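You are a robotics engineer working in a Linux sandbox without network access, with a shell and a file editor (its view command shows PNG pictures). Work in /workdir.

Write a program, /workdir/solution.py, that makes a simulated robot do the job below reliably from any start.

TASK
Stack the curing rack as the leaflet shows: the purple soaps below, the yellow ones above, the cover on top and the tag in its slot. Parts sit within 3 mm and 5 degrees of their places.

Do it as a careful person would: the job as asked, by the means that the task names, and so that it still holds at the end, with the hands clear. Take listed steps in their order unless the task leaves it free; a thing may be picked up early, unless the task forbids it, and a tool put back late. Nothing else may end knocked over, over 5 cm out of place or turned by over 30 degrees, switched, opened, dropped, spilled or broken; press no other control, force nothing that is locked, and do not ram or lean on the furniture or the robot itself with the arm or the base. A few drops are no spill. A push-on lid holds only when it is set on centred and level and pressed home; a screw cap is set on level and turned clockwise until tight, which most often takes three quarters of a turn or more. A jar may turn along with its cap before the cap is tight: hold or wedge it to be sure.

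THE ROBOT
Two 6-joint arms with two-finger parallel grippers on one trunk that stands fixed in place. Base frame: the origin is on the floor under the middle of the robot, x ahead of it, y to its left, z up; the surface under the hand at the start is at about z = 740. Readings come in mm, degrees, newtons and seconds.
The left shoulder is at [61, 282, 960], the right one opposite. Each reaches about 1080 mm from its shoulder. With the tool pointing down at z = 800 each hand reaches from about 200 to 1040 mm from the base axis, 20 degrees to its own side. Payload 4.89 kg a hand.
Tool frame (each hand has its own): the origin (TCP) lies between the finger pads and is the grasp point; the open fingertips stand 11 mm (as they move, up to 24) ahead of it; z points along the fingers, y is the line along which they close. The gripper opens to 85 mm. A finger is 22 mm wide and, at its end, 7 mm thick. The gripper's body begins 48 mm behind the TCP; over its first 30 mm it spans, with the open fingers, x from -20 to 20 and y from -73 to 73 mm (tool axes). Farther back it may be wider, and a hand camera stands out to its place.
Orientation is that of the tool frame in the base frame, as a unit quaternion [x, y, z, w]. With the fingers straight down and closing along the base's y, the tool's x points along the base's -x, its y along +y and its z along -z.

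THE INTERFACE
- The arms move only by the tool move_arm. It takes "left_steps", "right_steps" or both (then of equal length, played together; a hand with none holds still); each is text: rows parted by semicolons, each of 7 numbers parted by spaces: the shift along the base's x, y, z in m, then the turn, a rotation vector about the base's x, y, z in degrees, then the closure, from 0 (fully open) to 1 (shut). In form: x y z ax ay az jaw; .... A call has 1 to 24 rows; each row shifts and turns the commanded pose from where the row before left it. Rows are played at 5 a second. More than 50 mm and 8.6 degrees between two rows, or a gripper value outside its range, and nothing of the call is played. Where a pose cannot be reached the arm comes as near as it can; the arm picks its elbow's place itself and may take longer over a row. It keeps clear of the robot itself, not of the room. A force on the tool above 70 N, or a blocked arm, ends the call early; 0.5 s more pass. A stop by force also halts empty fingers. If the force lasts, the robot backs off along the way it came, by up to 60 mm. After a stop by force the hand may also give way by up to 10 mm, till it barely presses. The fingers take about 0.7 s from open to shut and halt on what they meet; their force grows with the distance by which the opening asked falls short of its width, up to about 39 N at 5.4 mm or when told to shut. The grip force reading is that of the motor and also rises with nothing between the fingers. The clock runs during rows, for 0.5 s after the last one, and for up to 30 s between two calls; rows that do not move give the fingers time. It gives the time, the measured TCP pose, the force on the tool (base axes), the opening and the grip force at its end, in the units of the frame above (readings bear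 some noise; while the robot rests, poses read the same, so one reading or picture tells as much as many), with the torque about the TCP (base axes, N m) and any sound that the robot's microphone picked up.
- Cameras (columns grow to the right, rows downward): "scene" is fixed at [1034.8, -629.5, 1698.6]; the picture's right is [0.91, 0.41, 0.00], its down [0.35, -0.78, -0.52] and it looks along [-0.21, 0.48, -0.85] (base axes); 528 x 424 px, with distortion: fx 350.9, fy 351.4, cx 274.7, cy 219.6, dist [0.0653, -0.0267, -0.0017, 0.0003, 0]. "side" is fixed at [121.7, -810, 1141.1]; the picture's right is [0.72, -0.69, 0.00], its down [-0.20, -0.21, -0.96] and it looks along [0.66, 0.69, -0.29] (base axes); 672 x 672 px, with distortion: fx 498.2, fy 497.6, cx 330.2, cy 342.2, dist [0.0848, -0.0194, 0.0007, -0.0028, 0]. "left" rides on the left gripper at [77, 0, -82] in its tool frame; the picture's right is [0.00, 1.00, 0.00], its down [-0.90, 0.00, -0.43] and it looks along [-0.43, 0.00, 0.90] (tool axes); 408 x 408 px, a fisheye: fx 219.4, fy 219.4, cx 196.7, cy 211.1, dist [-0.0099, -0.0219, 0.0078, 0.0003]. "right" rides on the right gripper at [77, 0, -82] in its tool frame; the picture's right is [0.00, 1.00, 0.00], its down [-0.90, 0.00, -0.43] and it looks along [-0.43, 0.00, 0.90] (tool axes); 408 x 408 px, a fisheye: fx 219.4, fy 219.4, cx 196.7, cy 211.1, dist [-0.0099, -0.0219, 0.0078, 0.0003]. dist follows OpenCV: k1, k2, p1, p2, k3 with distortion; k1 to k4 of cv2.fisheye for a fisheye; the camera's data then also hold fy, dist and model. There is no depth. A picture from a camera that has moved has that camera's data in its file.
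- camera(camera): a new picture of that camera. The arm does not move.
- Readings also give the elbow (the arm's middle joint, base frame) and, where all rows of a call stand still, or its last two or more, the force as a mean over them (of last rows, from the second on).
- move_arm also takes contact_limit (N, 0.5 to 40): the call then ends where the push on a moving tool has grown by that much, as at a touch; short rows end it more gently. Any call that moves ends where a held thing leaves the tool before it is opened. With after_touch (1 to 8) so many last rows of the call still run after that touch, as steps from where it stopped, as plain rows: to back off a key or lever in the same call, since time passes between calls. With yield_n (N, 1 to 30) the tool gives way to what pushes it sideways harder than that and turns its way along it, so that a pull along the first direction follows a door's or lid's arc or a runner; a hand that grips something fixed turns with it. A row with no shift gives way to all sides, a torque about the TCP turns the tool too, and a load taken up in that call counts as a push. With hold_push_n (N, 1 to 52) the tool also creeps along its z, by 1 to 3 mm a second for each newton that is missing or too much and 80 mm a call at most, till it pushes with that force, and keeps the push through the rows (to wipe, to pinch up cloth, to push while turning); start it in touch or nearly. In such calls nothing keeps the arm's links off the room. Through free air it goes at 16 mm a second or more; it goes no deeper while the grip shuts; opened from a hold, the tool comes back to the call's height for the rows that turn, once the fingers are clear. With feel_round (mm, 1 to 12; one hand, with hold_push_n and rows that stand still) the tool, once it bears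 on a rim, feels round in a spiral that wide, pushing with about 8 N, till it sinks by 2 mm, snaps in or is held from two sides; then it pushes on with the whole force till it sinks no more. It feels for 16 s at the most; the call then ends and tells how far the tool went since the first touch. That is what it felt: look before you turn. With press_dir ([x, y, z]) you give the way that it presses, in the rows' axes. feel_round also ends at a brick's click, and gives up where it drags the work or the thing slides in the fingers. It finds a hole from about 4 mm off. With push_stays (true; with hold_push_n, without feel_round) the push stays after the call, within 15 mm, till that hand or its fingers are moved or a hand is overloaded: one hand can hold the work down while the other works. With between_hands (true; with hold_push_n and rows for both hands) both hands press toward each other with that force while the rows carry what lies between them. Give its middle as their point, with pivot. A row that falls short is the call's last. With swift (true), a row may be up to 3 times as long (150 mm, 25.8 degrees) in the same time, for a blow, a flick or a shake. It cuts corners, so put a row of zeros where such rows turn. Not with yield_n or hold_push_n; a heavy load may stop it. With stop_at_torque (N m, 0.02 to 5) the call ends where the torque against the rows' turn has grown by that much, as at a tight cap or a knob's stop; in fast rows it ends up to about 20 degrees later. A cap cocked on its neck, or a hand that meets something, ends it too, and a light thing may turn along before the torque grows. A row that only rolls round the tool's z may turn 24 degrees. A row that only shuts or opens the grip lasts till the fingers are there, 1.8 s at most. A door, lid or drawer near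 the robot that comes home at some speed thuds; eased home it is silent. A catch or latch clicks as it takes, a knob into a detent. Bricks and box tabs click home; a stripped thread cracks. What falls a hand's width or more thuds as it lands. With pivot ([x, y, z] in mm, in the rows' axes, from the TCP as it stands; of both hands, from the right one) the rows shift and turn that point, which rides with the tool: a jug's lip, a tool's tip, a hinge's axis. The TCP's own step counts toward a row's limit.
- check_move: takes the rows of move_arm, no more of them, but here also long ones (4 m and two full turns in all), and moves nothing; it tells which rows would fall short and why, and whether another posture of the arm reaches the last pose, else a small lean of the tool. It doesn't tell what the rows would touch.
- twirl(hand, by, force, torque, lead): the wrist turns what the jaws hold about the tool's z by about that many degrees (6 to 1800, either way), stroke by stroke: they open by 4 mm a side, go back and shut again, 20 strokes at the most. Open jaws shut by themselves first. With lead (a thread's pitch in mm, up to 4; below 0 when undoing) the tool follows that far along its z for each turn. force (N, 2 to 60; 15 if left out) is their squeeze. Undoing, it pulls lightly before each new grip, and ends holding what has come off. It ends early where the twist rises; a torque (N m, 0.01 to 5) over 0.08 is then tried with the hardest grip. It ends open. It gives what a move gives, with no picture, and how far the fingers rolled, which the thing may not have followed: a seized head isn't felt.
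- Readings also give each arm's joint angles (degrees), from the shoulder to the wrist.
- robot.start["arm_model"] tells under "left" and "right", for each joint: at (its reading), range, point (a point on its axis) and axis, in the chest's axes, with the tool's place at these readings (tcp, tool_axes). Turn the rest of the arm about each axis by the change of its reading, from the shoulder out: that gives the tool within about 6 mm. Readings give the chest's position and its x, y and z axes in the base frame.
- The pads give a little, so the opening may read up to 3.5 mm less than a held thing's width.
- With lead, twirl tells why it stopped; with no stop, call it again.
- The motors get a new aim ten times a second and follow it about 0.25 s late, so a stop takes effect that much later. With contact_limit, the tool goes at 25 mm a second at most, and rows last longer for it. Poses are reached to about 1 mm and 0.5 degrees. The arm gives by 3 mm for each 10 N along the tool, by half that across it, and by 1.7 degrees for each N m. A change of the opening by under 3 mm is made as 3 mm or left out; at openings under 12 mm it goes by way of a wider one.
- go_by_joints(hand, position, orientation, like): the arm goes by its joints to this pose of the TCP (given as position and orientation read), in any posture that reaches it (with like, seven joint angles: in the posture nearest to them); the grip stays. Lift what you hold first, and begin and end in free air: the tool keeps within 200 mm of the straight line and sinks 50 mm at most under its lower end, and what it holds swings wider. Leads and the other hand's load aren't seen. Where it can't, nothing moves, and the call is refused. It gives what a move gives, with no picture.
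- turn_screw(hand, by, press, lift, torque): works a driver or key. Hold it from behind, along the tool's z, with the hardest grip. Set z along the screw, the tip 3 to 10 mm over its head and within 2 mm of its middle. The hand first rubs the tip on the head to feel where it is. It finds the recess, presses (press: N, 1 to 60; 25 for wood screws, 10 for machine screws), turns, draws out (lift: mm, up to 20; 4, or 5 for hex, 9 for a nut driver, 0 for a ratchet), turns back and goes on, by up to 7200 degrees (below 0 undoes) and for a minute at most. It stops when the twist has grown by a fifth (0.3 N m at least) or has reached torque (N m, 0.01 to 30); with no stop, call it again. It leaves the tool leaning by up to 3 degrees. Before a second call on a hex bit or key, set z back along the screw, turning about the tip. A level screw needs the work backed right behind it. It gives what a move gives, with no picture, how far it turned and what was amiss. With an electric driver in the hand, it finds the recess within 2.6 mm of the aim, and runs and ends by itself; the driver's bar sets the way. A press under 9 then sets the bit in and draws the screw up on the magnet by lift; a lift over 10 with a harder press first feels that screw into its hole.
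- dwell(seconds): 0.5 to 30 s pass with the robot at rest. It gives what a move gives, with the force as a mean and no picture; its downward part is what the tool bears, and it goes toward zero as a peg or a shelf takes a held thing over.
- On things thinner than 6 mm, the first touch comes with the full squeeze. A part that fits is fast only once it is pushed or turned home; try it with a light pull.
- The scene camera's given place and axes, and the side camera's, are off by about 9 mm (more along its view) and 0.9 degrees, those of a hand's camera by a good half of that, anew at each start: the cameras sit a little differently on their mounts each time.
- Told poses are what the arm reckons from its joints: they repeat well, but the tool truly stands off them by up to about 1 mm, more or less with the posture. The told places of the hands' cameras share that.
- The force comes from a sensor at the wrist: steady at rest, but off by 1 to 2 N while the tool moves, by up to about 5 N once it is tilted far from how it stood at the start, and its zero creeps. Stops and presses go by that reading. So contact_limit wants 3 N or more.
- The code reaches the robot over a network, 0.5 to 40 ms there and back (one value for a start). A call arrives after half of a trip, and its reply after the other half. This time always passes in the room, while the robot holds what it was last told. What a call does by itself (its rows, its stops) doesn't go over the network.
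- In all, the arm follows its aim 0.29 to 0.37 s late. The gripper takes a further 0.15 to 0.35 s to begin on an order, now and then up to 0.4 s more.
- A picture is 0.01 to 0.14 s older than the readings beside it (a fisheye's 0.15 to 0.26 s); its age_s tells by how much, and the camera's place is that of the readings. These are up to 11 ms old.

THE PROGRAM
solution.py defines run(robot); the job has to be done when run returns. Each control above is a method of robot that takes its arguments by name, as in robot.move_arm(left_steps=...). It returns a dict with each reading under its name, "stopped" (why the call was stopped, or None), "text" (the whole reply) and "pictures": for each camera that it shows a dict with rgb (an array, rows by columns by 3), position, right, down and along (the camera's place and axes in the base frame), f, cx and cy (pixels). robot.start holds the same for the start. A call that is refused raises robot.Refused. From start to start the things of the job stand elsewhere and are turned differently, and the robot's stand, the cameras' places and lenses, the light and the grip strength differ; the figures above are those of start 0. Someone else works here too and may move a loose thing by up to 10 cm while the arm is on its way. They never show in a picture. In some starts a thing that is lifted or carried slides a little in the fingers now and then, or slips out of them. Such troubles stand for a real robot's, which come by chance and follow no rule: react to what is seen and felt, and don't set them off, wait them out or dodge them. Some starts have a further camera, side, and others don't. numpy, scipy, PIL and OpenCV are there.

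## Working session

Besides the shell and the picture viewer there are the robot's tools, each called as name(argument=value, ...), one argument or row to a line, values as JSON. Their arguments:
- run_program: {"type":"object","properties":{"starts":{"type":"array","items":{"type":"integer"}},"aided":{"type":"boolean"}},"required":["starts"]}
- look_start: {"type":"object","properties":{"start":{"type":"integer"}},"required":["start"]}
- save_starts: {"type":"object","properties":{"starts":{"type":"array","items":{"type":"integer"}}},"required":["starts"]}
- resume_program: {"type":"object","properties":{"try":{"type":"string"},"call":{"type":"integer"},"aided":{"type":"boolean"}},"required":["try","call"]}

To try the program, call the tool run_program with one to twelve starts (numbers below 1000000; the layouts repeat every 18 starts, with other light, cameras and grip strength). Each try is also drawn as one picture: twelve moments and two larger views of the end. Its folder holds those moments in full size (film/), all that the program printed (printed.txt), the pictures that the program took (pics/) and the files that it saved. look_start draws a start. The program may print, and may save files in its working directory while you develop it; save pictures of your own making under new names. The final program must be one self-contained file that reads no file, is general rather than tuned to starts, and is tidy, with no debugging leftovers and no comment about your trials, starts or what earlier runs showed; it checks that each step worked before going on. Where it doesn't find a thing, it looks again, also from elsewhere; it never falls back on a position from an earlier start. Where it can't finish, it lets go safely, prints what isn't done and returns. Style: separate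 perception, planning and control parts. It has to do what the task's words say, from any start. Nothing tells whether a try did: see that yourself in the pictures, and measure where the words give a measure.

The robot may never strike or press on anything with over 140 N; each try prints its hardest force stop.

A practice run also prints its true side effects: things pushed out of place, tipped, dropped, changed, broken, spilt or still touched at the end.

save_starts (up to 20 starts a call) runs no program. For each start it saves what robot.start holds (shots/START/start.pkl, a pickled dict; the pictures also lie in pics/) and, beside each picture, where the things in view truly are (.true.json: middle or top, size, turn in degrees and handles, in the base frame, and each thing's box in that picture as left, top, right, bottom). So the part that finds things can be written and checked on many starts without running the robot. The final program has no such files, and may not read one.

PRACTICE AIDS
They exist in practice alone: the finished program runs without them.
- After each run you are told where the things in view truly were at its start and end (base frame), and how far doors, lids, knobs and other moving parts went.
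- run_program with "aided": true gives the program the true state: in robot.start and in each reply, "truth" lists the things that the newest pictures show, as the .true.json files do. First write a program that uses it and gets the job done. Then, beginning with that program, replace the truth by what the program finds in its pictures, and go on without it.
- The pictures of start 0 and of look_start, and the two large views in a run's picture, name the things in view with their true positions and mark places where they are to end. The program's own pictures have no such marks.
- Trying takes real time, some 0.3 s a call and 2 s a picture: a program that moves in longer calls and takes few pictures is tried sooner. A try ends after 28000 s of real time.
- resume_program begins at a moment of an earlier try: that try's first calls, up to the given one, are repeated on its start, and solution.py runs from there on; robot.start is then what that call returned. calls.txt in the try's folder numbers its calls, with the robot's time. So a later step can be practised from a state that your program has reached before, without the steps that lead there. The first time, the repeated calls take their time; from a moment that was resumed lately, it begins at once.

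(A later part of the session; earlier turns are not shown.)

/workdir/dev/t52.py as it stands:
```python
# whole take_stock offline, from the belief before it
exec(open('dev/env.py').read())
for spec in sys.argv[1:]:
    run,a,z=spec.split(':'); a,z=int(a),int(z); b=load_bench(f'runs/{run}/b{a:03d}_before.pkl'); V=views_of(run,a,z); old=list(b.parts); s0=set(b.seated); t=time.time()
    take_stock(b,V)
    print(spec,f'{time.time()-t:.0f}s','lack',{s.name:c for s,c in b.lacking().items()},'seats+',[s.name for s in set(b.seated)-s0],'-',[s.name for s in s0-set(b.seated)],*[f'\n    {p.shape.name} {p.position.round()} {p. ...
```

```bash
cd /workdir && (timeout 570 python3 dev/t52.py 034_start56:19:32 031_start66:26:39 031_start64:26:39 031_start64:40:51 034_start56:33:43 > tmp/o1.txt 2>&1 & timeout 570 python3 dev/t52.py 034_start63:133:144 034_start63:147:160 031_start56:92:102 031_start53:122:133 > tmp/o2.txt 2>&1; wait); cat tmp/o1.txt tmp/o2.txt
```

```text
034_start56:19:32 23s lack {'tag': 1} seats+ [] - []
031_start66:26:39 25s lack {'tag': 1} seats+ [] - []
031_start64:26:39 22s lack {'tag': 1} seats+ [] - []
031_start64:40:51 11s lack {} seats+ ['tag'] - [] 
    tag [745.  34. 784.] [0. 0. 1.]
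034_start56:33:43 10s lack {} seats+ ['tag'] - [] 
    tag [546. 432. 785.] [ 0. -0.  1.]
034_start63:133:144 79s lack {} seats+ [] - ['lower post 1', 'purple soap 3'] 
    tray [905. 215. 767.] [-0.01  0.14  0.99] 
    post [844.  69. 788.] [ 0.36  0.93 -0.  ]
034_start63:147:160 30s lack {'purple soap': 1} seats+ [] - []
031_start56:92:102 21s lack {'purple soap': 1} seats+ [] - []
031_start53:122:133 57s lack {} seats+ [] - ['lower post 3'] 
    tray [795.  90. 773.] [-0.37  0.    0.93] 
    post [639. 193. 797.] [-0.08  0.2  -0.98] 
    post [ 865. -265.  782.] [0.65 0.76 0.01] 
    post [ 679. -135.  771.] [ 0.48  0.79 -0.38]
```

```bash
cd /workdir && wc -l src/*.py && ls dev runs | head -150
```

```text
    24 src/00_head.py
   150 src/10_geometry.py
   399 src/20_models.py
   771 src/30_perception.py
   443 src/40_planning.py
   173 src/50_control.py
   348 src/60_job.py
  2308 total
dev:
best.py
brief.sh
build.sh
crop.py
dims.py
e1.py
e2.py
e3.py
e4.py
e5.py
e6.py
e7.py
ed.py
env.py
fake.py
gen.py
geo0.py
inhand.py
inject.txt
mont.py
plan_all.py
plan_rand.py
show.py
sim.py
t1.py
t10.py
t11.py
t12.py
t13.py
t14.py
t15.py
t16.py
t17.py
t18.py
t19.py
t2.py
t20.py
t21.py
t22.py
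t23.py
t24.py
t25.py
t26.py
t3.py
t30.py
t31.py
t32.py
t33.py
t34.py
t35.py
t36.py
t37.py
t4.py
t40.py
t41.py
t42.py
t43.py
t44.py
t45.py
t46.py
t47.py
t48.py
t49.py
t5.py
t50.py
t51.py
t52.py
t53.py
t54.py
t6.py
t7.py
t8.py
t9.py
tail.py
vs.py
why.py
xlib.py

runs:
002_start14
003_start14
004_start14
005_start14
006_start14
007_start0
007_start1
007_start11
007_start13
007_start2
007_start4
008_start11
008_start4
009_start11
009_start4
010_start11
010_start19
010_start21
010_start4
011_start21
012_start21
013_start21
014_start21
015_start21
016_start21
017_start21
018_start21
019_start22
019_start29
020_start18
020_start20
020_start23
020_start24
020_start37
020_start39
021_start39
022_start25
022_start26
022_start27
022_start42
024_start20
025_start43
025_start44
025_start45
025_start46
025_start48
025_start49
026_start46
027_start46
028_start46
029_start36
029_start41
029_start50
029_start51
029_start52
029_start53
029_start55
029_start57
029_start62
030_start56
030_start58
030_start60
030_start61
030_start63
030_start64
030_start65
030_start66
030_start67
031_start50
031_start53
```

```bash
cd /workdir && cat src/00_head.py src/10_geometry.py src/20_models.py
```

```text
"""Stacks the soap curing rack: tag, purple soaps, posts, tray, yellow soaps, posts, cover.

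The file has five parts: geometry, models, perception, planning and control.
Lengths are in mm and angles in degrees; poses are 4 x 4 matrices in the robot's base frame.
"""
import contextlib
import copy
import functools
import itertools
from collections import namedtuple

import cv2
import numpy as np
from scipy.optimize import least_squares
from scipy.spatial.transform import Rotation

HANDS = ("left", "right")
X, Y, Z = np.eye(3)


class Trouble(Exception):
    """A step did not work."""


# ======================================================================================
# Geometry
# ======================================================================================

def turn(vector):
    """The rotation matrix of a rotation vector in degrees."""
    return cv2.Rodrigues(np.radians(np.asarray(vector, float)))[0]


def turn_of(rotation):
    """The rotation vector, in degrees, of a rotation matrix."""
    return Rotation.from_matrix(rotation).as_rotvec(degrees=True)


def frame(position=(0, 0, 0), rotation=np.eye(3)):
    pose = np.eye(4)
    pose[:3, :3], pose[:3, 3] = rotation, position
    return pose


def inverse(pose):
    return frame(-pose[:3, :3].T @ pose[:3, 3], pose[:3, :3].T)


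def apply(pose, points):
    return np.asarray(points, float) @ pose[:3, :3].T + pose[:3, 3]


def moved(pose, shift=(0, 0, 0), spin=(0, 0, 0)):
    """The pose shifted, and turned about its own origin, along the base's axes."""
    return frame(pose[:3, 3] + shift, turn(spin) @ pose[:3, :3])


def difference(pose, goal):
    """The shift and the turn that take a pose to a goal."""
    return goal[:3, 3] - pose[:3, 3], turn_of(goal[:3, :3] @ pose[:3, :3].T)


def between(start, end, share):
    shift, spin = difference(start, end)
    return moved(start, share * shift, share * spin)


def norm(vector):
    return np.linalg.norm(vector, axis=-1)


def unit(vector):
    vector = np.asarray(vector, float)
    return vector / np.maximum(norm(vector), 1e-12)[..., None]


def cross(a, b):
    """The cross product of two single vectors."""
    return np.array([a[1] * b[2] - a[2] * b[1], a[2] * b[0] - a[0] * b[2], a[0] * b[1] - a[1] * b[0]])


def heading(vector):
    return np.degrees(np.arctan2(vector[1], vector[0]))


def tool_axes(closing, pointing):
    """The orientation of a tool that closes along one direction and points along another."""
    return np.column_stack([cross(closing, pointing), closing, pointing])


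class Boxes:
    """Oriented boxes: their middles (n, 3), axes (n, 3, 3) and half sizes (n, 3)."""

    def __init__(self, middle, axes, half):
        self.middle, self.axes, self.half = middle, axes, half

    @classmethod
    def spanning(cls, spans):
        """Axis-aligned boxes from rows of x0, x1, y0, y1, z0, z1."""
        spans = np.array(spans, float).reshape(-1, 3, 2)
        return cls(spans.mean(2), np.tile(np.eye(3), (len(spans), 1, 1)), np.ptp(spans, axis=2) / 2)

    @classmethod
    def bar(cls, start, end, across, half_across, half_other):
        """One box from a point to another; `across` is square to that line."""
        start, end = np.asarray(start, float), np.asarray(end, float)
        axes = tool_axes(np.asarray(across, float), unit(end - start))
        return cls((start + end)[None] / 2, axes[None],
                   np.array([[half_other, half_across, norm(end - start) / 2]]))

    @classmethod
    def join(cls, many):
        many = list(many) or [cls.spanning([])]
        return cls(*(np.concatenate([getattr(b, key) for b in many]) for key in ("middle", "axes", "half")))

    def __getitem__(self, which):
        return Boxes(self.middle[which], self.axes[which], self.half[which])

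    def at(self, pose):
        return Boxes(apply(pose, self.middle), pose[:3, :3] @ self.axes, self.half)

    def grown(self, by):
        return Boxes(self.middle, self.axes, self.half + by)

    def corners(self):
        signs = np.array(list(itertools.product((-1, 1), repeat=3)))
        local = signs * self.half[:, None]
        return (self.middle[:, None] + np.einsum("nij,nkj->nki", self.axes, local)).reshape(-1, 3)

    def gap(self, other, enough=40.0):
        """The least separation from other boxes, up to `enough`; below zero where they overlap."""
        reach, other_reach = (np.einsum("nij,nj->ni", np.abs(b.axes), b.half) for b in (self, other))
        apart = np.abs(self.middle[:, None] - other.middle) - reach[:, None] - other_reach
        i, j = np.nonzero(apart.max(2) < enough)
        if not len(i):
            return enough
        a, b = self.axes[i].transpose(0, 2, 1), other.axes[j].transpose(0, 2, 1)
        crossed = np.cross(a[:, :, None], b[:, None]).reshape(-1, 9, 3)
        ways = np.concatenate([a, b, unit(crossed) * (norm(crossed) > 1e-3)[..., None]], 1)
        spans = sum((np.abs(ways @ axes.transpose(0, 2, 1)) * half[:, None]).sum(2)
                    for axes, half in ((a, self.half[i]), (b, other.half[j])))
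        gaps = np.abs(ways @ (other.middle[j] - self.middle[i])[..., None])[..., 0] - spans
        return min(enough, np.where(spans > 0, gaps, -np.inf).max(1).min())

    def cast(self, origin, rays, round_):
        """Distance, box and normal of the first hit of each ray; `round_` boxes are rods along z."""
        depth, which, normal = np.full(len(rays), np.inf), np.full(len(rays), -1), np.zeros((len(rays), 3))
        offset = self.middle - origin
        along = rays @ offset.T
        radius = norm(self.half)
        r, b = np.nonzero(((offset ** 2).sum(1) - along ** 2 < radius ** 2) & (along > -radius))
        if not len(r):
            return depth, which, normal
        start = -np.einsum("nji,nj->ni", self.axes, offset)[b]
        way = np.einsum("nji,nj->ni", self.axes[b], rays[r])
        way[np.abs(way) < 1e-9] = 1e-9
        centre, extent = -start / way, self.half[b] / np.abs(way)
        rod = round_[b]
        flat = (way[rod, :2] ** 2).sum(1)
        nearest = -(start[rod, :2] * way[rod, :2]).sum(1) / flat
        inside = self.half[b][rod, 0] ** 2 - ((start[rod, :2] + nearest[:, None] * way[rod, :2]) ** 2).sum(1)
        centre[rod, :2] = nearest[:, None]
        extent[rod, :2] = np.where(inside > 0, np.sqrt(np.abs(inside) / flat), -1.0)[:, None]
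        enter, face = (centre - extent).max(1), (centre - extent).argmax(1)
        hits = np.nonzero((enter < (centre + extent).min(1)) & (enter > 0))[0]
        hits = hits[np.argsort(-enter[hits])]
        local = -np.eye(3)[face[hits]] * np.sign(way[hits])
        side = rod[hits] & (face[hits] < 2)
        local[side] = unit((start[hits] + enter[hits, None] * way[hits])[side] * (1, 1, 0))
        depth[r[hits]], which[r[hits]] = enter[hits], b[hits]
        normal[r[hits]] = np.einsum("nij,nj->ni", self.axes[b[hits]], local)
        return depth, which, normal


# ======================================================================================
# Models: the parts of the kit, the gripper and the arm
# ======================================================================================

RED, TEAL, PURPLE, YELLOW, GREEN, WOOD, CLOTH, DARK = range(8)

BENCH_HEIGHT = 740.0
MAT_THICKNESS = 9.0
MAT_HALF = (170.0, 430.0)
HOLES = [(x, y) for x in (54.0, -54.0) for y in (118.0, -118.0)]
BAYS = (-72.3, -24.1, 24.1, 72.3)
DECK_THICKNESS, BAY_DEPTH = 24.0, 12.0
SLOT_X, SLOT_FLOOR, SLOT_DEPTH, SLOT_RIM = -60.2, 16.0, 14.0, 6.0
POST_BODY, PIN_LENGTH = 70.0, 11.0
HALF_TURNS = [frame(rotation=turn(180 * axis)) for axis in (X, Y, Z)]


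def span(x, y, z):
    """The span of a box; a single number stands for that much to either side."""
    return [edge for side in (x, y, z) for edge in (sorted(side) if np.ndim(side) else (-side, side))]


class Shape:
    """How a kind of part is made, which poses of it look alike, and how it can rest."""

    def __init__(self, name, pieces, hull, alike=(), stances=(np.eye(3),), rounding=0.0):
        self.name, self.rounding = name, rounding
        self.boxes = Boxes.spanning([piece[1] for piece in pieces])
        self.colours = np.array([piece[0] for piece in pieces])
        self.round = np.array([len(piece) > 2 for piece in pieces])
        self.hull = Boxes.spanning(hull)
        self.alike = [np.eye(4), *alike]
        self.stances = [frame(-apply(frame(rotation=r), self.hull.corners())[:, 2].min() * Z, r)
                        for r in stances]
        self.size = np.ptp(self.hull.corners(), axis=0)
        self.edges = self._edges()
        self.key = self.colours.min()
        self.inside, self.beside, self.skin = self._marks()
        self.normals = unit(np.stack([self._outside(self.skin + 0.01 * axis) - self._outside(self.skin)
                                      for axis in (X, Y, Z)], 1))

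    def _outside(self, points):
        """How far points lie outside the pieces of the part's tell-tale colour."""
        boxes, rods = self.boxes[self.colours == self.key], self.round[self.colours == self.key]
        offsets = np.abs(points[:, None] - boxes.middle)
        offsets[:, rods, 0] = norm(offsets[:, rods, :2])
        return (offsets - boxes.half).max(2).min(1)

    def _marks(self):
        """Points just inside the pieces of the tell-tale colour, points just beside them, and points on them."""
        corners = self.boxes[self.colours == self.key].grown(9).corners()
        points = np.random.default_rng(0).uniform(corners.min(0), corners.max(0), (20000, 3))
        outside = self._outside(points)
        return [points[(outside > low) & (outside < high)][:count]
                for low, high, count in ((-6, -0.5, 200), (3.5, 9, 200), (-0.5, 0.5, 400))]

    def _edges(self):
        """Points on the edges, each with the edge's direction: an array (n, 2, 3)."""
        found = []
        step = 2.0 if self.size.max() < 100 else 4.0
        for middle, half, is_rod in zip(self.boxes.middle, self.boxes.half, self.round):
            if is_rod:
                for angle in np.radians(np.arange(0, 360, 15)):
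                    out = np.array([np.cos(angle), np.sin(angle), 0.0])
                    found += [(middle + half[0] * out + end * half[2] * Z, np.cross(Z, out))
                              for end in ((1, -1) if half[2] > 1 else (1,))]
                continue
            for axis, first, second in itertools.product(range(3), (-1, 1), (-1, 1)):
                count = int((2 * half[axis] - 2) / step)
                for along in (np.arange(count) - (count - 1) / 2) * step / half[axis]:
                    found.append((middle + half * np.roll((along, first, second), axis), np.eye(3)[axis]))
        return np.array(found)

    def outline(self, eye):
        """The edges, and the sides of the rods, as seen from a point in the part's own frame."""
        found = [self.edges]
        for middle, half in zip(self.boxes.middle[self.round], self.boxes.half[self.round]):
            towards = (eye - middle) * (1, 1, 0)
            if half[2] > 1 and norm(towards) > half[0]:
                heights = np.arange(1.5 - half[2], half[2] - 1, 2.0)[:, None] * Z
                for side in (-1, 1):
                    out = turn(side * np.degrees(np.arccos(half[0] / norm(towards))) * Z) @ unit(towards)
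                    points = middle + half[0] * out + heights
                    found.append(np.stack([points, np.tile(Z, (len(points), 1))], 1))
        return np.concatenate(found)

    def rounded(self, outline, eye):
        """Where the points of an outline appear, for a single block whose edges are rounded."""
        points = outline[:, 0]
        if not self.rounding:
            return points
        outward = np.sign(points) * (1 - outline[:, 1])
        facing = outward * (eye - points)
        crease = (facing >= 0).all(1, keepdims=True)
        weights = np.where(crease, 1.0, np.abs(facing).sum(1, keepdims=True) - np.abs(facing))
        return points + self.rounding * (unit(outward * weights) - outward)


def end_bars(foot):
    top = foot + DECK_THICKNESS
    bars = [(WOOD, span(67, (106 * s, 130 * s), (foot, top))) for s in (-1, 1)]
    return bars + [(DARK, span((x - 5.5, x + 5.5), (y - 5.5, y + 5.5), (top - 0.1, top + 0.02)), "rod")
                   for x, y in HOLES]


def deck(foot):
    """The pieces and the hull of a frame with four bays, its underside at that height."""
    pieces, hull = end_bars(foot), []
    for s in (-1, 1):
        pieces += [(WOOD, span((43.5 * s, 51.5 * s), 106, (foot, foot + 21))),
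                   (WOOD, span((26 * s, 43.5 * s), 106, (foot, foot + BAY_DEPTH)))]
        pieces += [(RED, span((26 * s, 43.5 * s), (y - 9.5, y + 9.5), (foot + BAY_DEPTH, foot + 20)))
                   for y in 48.2 * np.arange(-2, 3)]
        hull += [span(67, (106 * s, 130 * s), (0, foot + DECK_THICKNESS)),
                 span((26 * s, 51.5 * s), 106, (foot, foot + 21))]
    return pieces, hull


def base_shape():
    pieces, hull = deck(10)
    pieces += [(RED, span(67, (106 * s, 130 * s), (0, 10))) for s in (-1, 1)]
    pieces += [(RED, span(x, 44.8, (10, 30))) for x in ((-68.8, SLOT_X - 2.5), (SLOT_X + 2.5, -51.5))]
    pieces += [(RED, span((SLOT_X - 2.5, SLOT_X + 2.5), (38.2 * s, 44.8 * s), (10, 30))) for s in (-1, 1)]
    pieces += [(DARK, span((SLOT_X - 2.5, SLOT_X + 2.5), 38.2, (10, SLOT_FLOOR)))]
    return Shape("base", pieces, hull + [span((-69, -51), 45, (10, 30))])


def cover_shape():
    handle = span(9, 39.5, (26, 49.5))
    pieces = end_bars(0) + [(WOOD, span((54 * s, 67 * s), 106, (10, 24))) for s in (-1, 1)]
    pieces += [(CLOTH, span(54, 106, (22.5, 23.5))), (RED, span(9.5, 106.5, (23.5, 26))), (RED, handle)]
    return Shape("cover", pieces, [span(67, 130, (0, 26)), handle], HALF_TURNS[2:])


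def soap_shape(name, colour):
    return Shape(name, [(colour, span(40, 13, 29))], [span(40, 13, 29)], HALF_TURNS,
                 [np.eye(3), turn(90 * X), turn(90 * Y)], rounding=2.5)


def post_shape():
    end = POST_BODY / 2
    body = span(10, 10, end)
    pins = [span(5, 5, (end * s, (end + PIN_LENGTH) * s)) for s in (-1, 1)]
    seen = [body] + [span(5, 5, (end * s, (end + PIN_LENGTH - 2) * s)) for s in (-1, 1)]
    return Shape("post", [(RED, piece, "rod") for piece in seen], [body] + pins, HALF_TURNS[:1],
                 [np.eye(3), turn(90 * Y)])


def plain_shape(name, colour, box, *more):
    return Shape(name, [(colour, box)], [box], *more)


BASE = base_shape()
TRAY = Shape("tray", *deck(0), HALF_TURNS[2:])
COVER = cover_shape()
POST = post_shape()
PURPLE_SOAP, YELLOW_SOAP = soap_shape("purple soap", PURPLE), soap_shape("yellow soap", YELLOW)
TAG = plain_shape("tag", TEAL, span(1, 37.5, 20), (), [np.eye(3), turn(90 * Y)])
MAT = plain_shape("mat", GREEN, span(*MAT_HALF, (-MAT_THICKNESS, 0)))
WORKTOP = plain_shape("worktop", WOOD, span((-200, 215), 615, (-60, -MAT_THICKNESS)))
TAG_HOLDER = plain_shape("tag holder", WOOD, span(6, 42, (-20, -10)))
POST_HOLDER = Shape("post holder", [(WOOD, span(13, 13, (-46, -36)), "rod")], [span(13, 13, (-46, -36))])
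HOLDERS, HOLDER_DEPTH = {POST: POST_HOLDER, TAG: TAG_HOLDER}, 11.0
DECKS, SOAPS = (BASE, TRAY, COVER), (PURPLE_SOAP, YELLOW_SOAP)
KIT = {BASE: 1, TRAY: 1, COVER: 1, PURPLE_SOAP: 4, YELLOW_SOAP: 4, POST: 8, TAG: 1}


# The furniture, against the mat: the bench, the shelves at its left end, the board above its back,
# and the room in which the leaflet stands.
BENCH_TOP = Boxes.spanning([span((-212, 700), 625, (-60, -MAT_THICKNESS))])
FURNITURE = Boxes.spanning([span((-600, 800), (640, 1000), (-750, 1500)), span((290, 800), 900, (570, 700))])
LEAFLET = Boxes.spanning([span((0, 200), 290, (0, 300))]).at(frame((215, 0, -MAT_THICKNESS), turn(22 * Y)))

Seat = namedtuple("Seat", "name shape deck place depth")


def level(name, deck_shape, foot, soap, lid):
    """The steps that fill one deck: four soaps, four posts and the deck that goes onto them."""
    top = foot + DECK_THICKNESS
    return [[Seat(f"{soap.name} {n + 1}", soap, deck_shape, (0, y, foot + BAY_DEPTH + soap.size[2] / 2), BAY_DEPTH)
             for n, y in enumerate(BAYS)],
            [Seat(f"{name} post {n + 1}", POST, deck_shape, (x, y, top + POST_BODY / 2), PIN_LENGTH)
             for n, (x, y) in enumerate(HOLES)],
            [Seat(lid.name, lid, deck_shape, (0, 0, top + POST_BODY), PIN_LENGTH)]]


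STEPS = [[Seat("tag", TAG, BASE, (SLOT_X, 0, SLOT_FLOOR + TAG.size[2] / 2), SLOT_DEPTH)],
         *level("lower", BASE, 10, PURPLE_SOAP, TRAY), *level("upper", TRAY, 0, YELLOW_SOAP, COVER)]


def lies_thin(shape, pose):
    """Whether this is the tag lying flat, so that the fingertips reach its edges only by touching the bench."""
    return shape is TAG and abs(pose[2, 0]) > 0.95


class Part:
    """One thing on the bench, where it is believed to be."""

    def __init__(self, shape, pose):
        self.shape, self.pose = shape, pose

    @property
    def position(self):
        return self.pose[:3, 3]

    @property
    def top(self):
        return self.hull().corners()[:, 2].max()

    def hull(self):
        return self.shape.hull.at(self.pose)


class Bench:
    """What is believed to be on the bench: the mat, the kit's parts and the stands they came in."""

    def __init__(self, mat_pose):
        self.mat = Part(MAT, mat_pose)
        self.parts, self.stands = [], []
        self.seated = {}

    def all(self, shape):
        return [part for part in self.parts if part.shape is shape]

    @property
    def base(self):
        return next(iter(self.all(BASE)), None)

    def loose(self, *shapes):
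        """The parts of these kinds, or of any kind, that don't belong to the rack yet."""
        rack = self.rack()
        return [part for part in self.parts if part.shape in (shapes or KIT) and part not in rack]

    def lacking(self):
        """How many parts of each kind have not been found."""
        return {shape: count - len(self.all(shape)) for shape, count in KIT.items() if len(self.all(shape)) < count}

    def waiting(self):
        """The empty seats of the first step that isn't done."""
        empty = ([seat for seat in seats if seat not in self.seated] for seats in STEPS)
        return next((seats for seats in empty if seats), [])

    def open_seats(self):
        """The filled seats that nothing has been stacked over."""
        return [seat for seat in self.seated if self.deck_of(seat) is self.top_deck()]

    def deck_of(self, seat):
        return self.all(seat.deck)[0]

    def place_of(self, seat):
        return self.deck_of(seat).pose @ frame(seat.place)

    def rack(self):
        """The base and all that has been put onto it."""
        return self.all(BASE) + list(self.seated.values())

    def top_deck(self):
        return max((part for part in self.rack() if part.shape in DECKS), key=lambda part: part.position[2])

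    def forget(self, part):
        self.parts.remove(part)
        self.seated = {seat: other for seat, other in self.seated.items() if other is not part}

    def clutter(self):
        """The loose parts that lie on a deck or lean over it."""
        def over(part, deck_):
            column = Boxes.spanning([span(51, 128, (12, 150))]).at(deck_.pose)
            return part is not deck_ and part.hull().gap(column, 1.0) < -1.0

        decks = [part for part in self.parts if part.shape in DECKS]
        return [part for part in self.loose() if any(over(part, deck_) for deck_ in decks)]

    def safe_height(self):
        """A height above all that someone could have pushed into the way."""
        return max([self.mat.position[2] + 50] + [part.top for part in self.loose(*DECKS, *SOAPS)]) + 12

    def shift(self, part, pose):
        """Corrects a part's pose; the whole rack goes with one of its decks."""
        together = self.rack() if part.shape in DECKS and part in self.rack() else [part]
        change = frame(pose[:3, 3], turn(difference(part.pose, pose)[1])) @ frame(-part.position)
        for member in together:
            member.pose = change @ member.pose

    def things(self, without=()):
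        return [part for part in self.parts + self.stands if part not in without]

    def obstacles(self, without=()):
        """Boxes round everything that a hand must not touch; the mat and the bench come first."""
        fixed = Boxes.join([self.mat.shape.hull.grown((4, 4, 0)), BENCH_TOP, FURNITURE, LEAFLET])
        return Boxes.join([fixed.at(self.mat.pose), *(part.hull() for part in self.things(without))])


FULL_OPENING = 85.3


def fingertip(opening):
    """How far the fingertips stand ahead of the TCP; they swing forward as they close."""
    return np.sqrt(57.5 ** 2 - (opening / 2 - 5.65) ** 2) - 33.0


@functools.lru_cache(maxsize=None)
def fingers(opening):
    """The fingers and their links, in the tool frame; the two pads come first."""
    half, tip = opening / 2, fingertip(opening)
    pads = [span(11, (half * s, (half + 7.5) * s), (tip - 38, tip)) for s in (-1, 1)]
    joints = [span(13.5, ((half + 1) * s, (half + out) * s), (tip - back, tip - front))
              for s in (-1, 1) for out, front, back in ((15, 30, 50), (31, 42, 58))]
    links = []
    for s in (-1, 1):
        knuckle, elbow = (0, (half + 7.5) * s, tip - 44.5), (0, (half + 25.5) * s, tip - 51)
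        crank = (0, (62.3 - (42.65 - half) ** 2 / 330) * s, -80 + (42.65 - half) * 0.5)
        links += [Boxes.bar((0, 13.2 * s, -77.5), knuckle, X, 19.5, 6.5), Boxes.bar(crank, elbow, X, 19.5, 8),
                  Boxes.bar((0, 30 * s, -83.5), crank, X, 14, 10)]
    return Boxes.join([Boxes.spanning(pads + joints), *links])


PALM = Boxes.spanning([span(20, 42, (-85, -63)), span(38, 42, (-150, -78))])
COLLAR = Boxes.join(Boxes.spanning([span(55, 23, (-185, -83))]).at(frame(rotation=turn(45 * n * Z))) for n in range(4))
CAMERA_ON_TOOL = frame((77, 0, -82), turn(-25.4 * Y) @ turn(90 * Z))
HAND_CAMERA = Boxes.join([Boxes.spanning([span(24, 24, (-28, 4))]).at(CAMERA_ON_TOOL),
                          Boxes.spanning([span((38, 90), 14, (-135, -100))])])


@functools.lru_cache(maxsize=None)
def gripper(*openings):
    """The room that the hand takes at these openings, with a margin round its body and its camera."""
    return Boxes.join([*map(fingers, openings), PALM.grown(3), COLLAR.grown(1.5), HAND_CAMERA.grown(4)])


POINTING_DOWN = np.diag([-1.0, 1.0, -1.0])
Posture = namedtuple("Posture", "wrist angles ease joints")


class Kinematics:
    """One arm, elbow up. Its wrist angles are pitch, lean and roll against the arm's own plane."""

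    LEAST_BEND, MOST_BEND = 12.0, 146.0
    LEAST_RADIUS = 200.0  # of the wrist, from the axis about which the whole arm swings
    LOWEST_ANGLES, HIGHEST_ANGLES = (-55.0, -62.0, -162.0), (95.0, 62.0, 162.0)

    def __init__(self, model, chest):
        points, axes = apply(chest, model["point"]), np.array(model["axis"]) @ chest[:3, :3].T
        tcp, pointing = apply(chest, model["tcp"]), chest[:3, :3] @ np.array(model["tool_axes"])[:, 2]
        across = axes[1]
        self.shoulder = points[0]
        self.upper_arm = norm(np.cross(points[3] - points[1], across))
        self.forearm = norm(np.cross(points[4] - points[3], across))
        self.tool_length = (tcp - points[5]) @ pointing
        wrist = tcp - self.tool_length * pointing
        self.offset = (wrist - self.shoulder) @ across
        self.wrist_length = norm(np.cross(wrist - points[4], across))

    def _plane(self, wrist):
        """The turn of the arm's plane about the vertical, for a place of the wrist."""
        out = wrist - self.shoulder
        return turn((heading(out) - np.degrees(np.arcsin(np.clip(self.offset / norm(out[:2]), -1, 1)))) * Z)

    def posture(self, tool):
        """The arm's posture for a pose of the tool; its ease is how far it stays from its limits."""
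        wrist = tool[:3, 3] - self.tool_length * tool[:3, 2]
        plane = self._plane(wrist)
        own = plane.T @ tool[:3, :3] @ POINTING_DOWN
        angles = np.degrees([-np.arctan2(own[0, 2], own[2, 2]), -np.arcsin(np.clip(own[1, 2], -1, 1)),
                             np.arctan2(own[1, 0], own[1, 1])])
        across, outward = plane[:, 1], unit(plane @ (own[2, 2], 0, -own[0, 2]))
        knuckle = wrist - self.wrist_length * outward
        end = knuckle - self.offset * across
        reach = norm(end - self.shoulder)
        cosine = (reach ** 2 - self.upper_arm ** 2 - self.forearm ** 2) / (2 * self.upper_arm * self.forearm)
        bend = np.degrees(np.arccos(np.clip(cosine, -1, 1)))
        rise = np.degrees(np.arcsin(np.clip(self.forearm * np.sin(np.radians(bend)) / reach, -1, 1)))
        elbow = self.shoulder + self.upper_arm * turn(-rise * across) @ unit(end - self.shoulder)
        ease = min(0.55 * (bend - self.LEAST_BEND), self.MOST_BEND - bend,
                   0.3 * (norm((wrist - self.shoulder)[:2]) - self.LEAST_RADIUS),
                   *(angles - self.LOWEST_ANGLES), *(self.HIGHEST_ANGLES - angles))
        return Posture(wrist, angles, ease, (elbow, end, knuckle, across, outward))

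    def links(self, tool, posture):
        """Boxes round the arm's links."""
        elbow, end, knuckle, across, outward = posture.joints
        inward = np.sign(self.offset) * across
        bars = [(tool[:3, 3] - 150 * tool[:3, 2], posture.wrist - 62 * tool[:3, 2], outward, 44, 44),
                (knuckle - 62 * outward, posture.wrist, across, 44, 44),
                (end - 55 * inward, knuckle, outward, 46, 46),
                (elbow, end, across, 55, 50),
                (self.shoulder + 138 * inward, elbow + 138 * inward, across, 70, 60)]
        return Boxes.join(Boxes.bar(*bar) for bar in bars)

    def body(self, tool, opening=FULL_OPENING):
        """Boxes round the arm and its hand, with the berth that the other arm has to give them."""
        return Boxes.join([self.links(tool, self.posture(tool)), gripper(round(opening)).at(tool)]).grown(15)

    def tool(self, wrist, angles, height):
        """The pose of the tool with the wrist over a place and the TCP at a height."""
        pitch, lean, roll = angles
        axes = self._plane(wrist) @ turn(-pitch * Y) @ turn(lean * X) @ turn(roll * Z) @ POINTING_DOWN
        return frame((*(wrist + self.tool_length * axes[:, 2])[:2], height), axes)
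```

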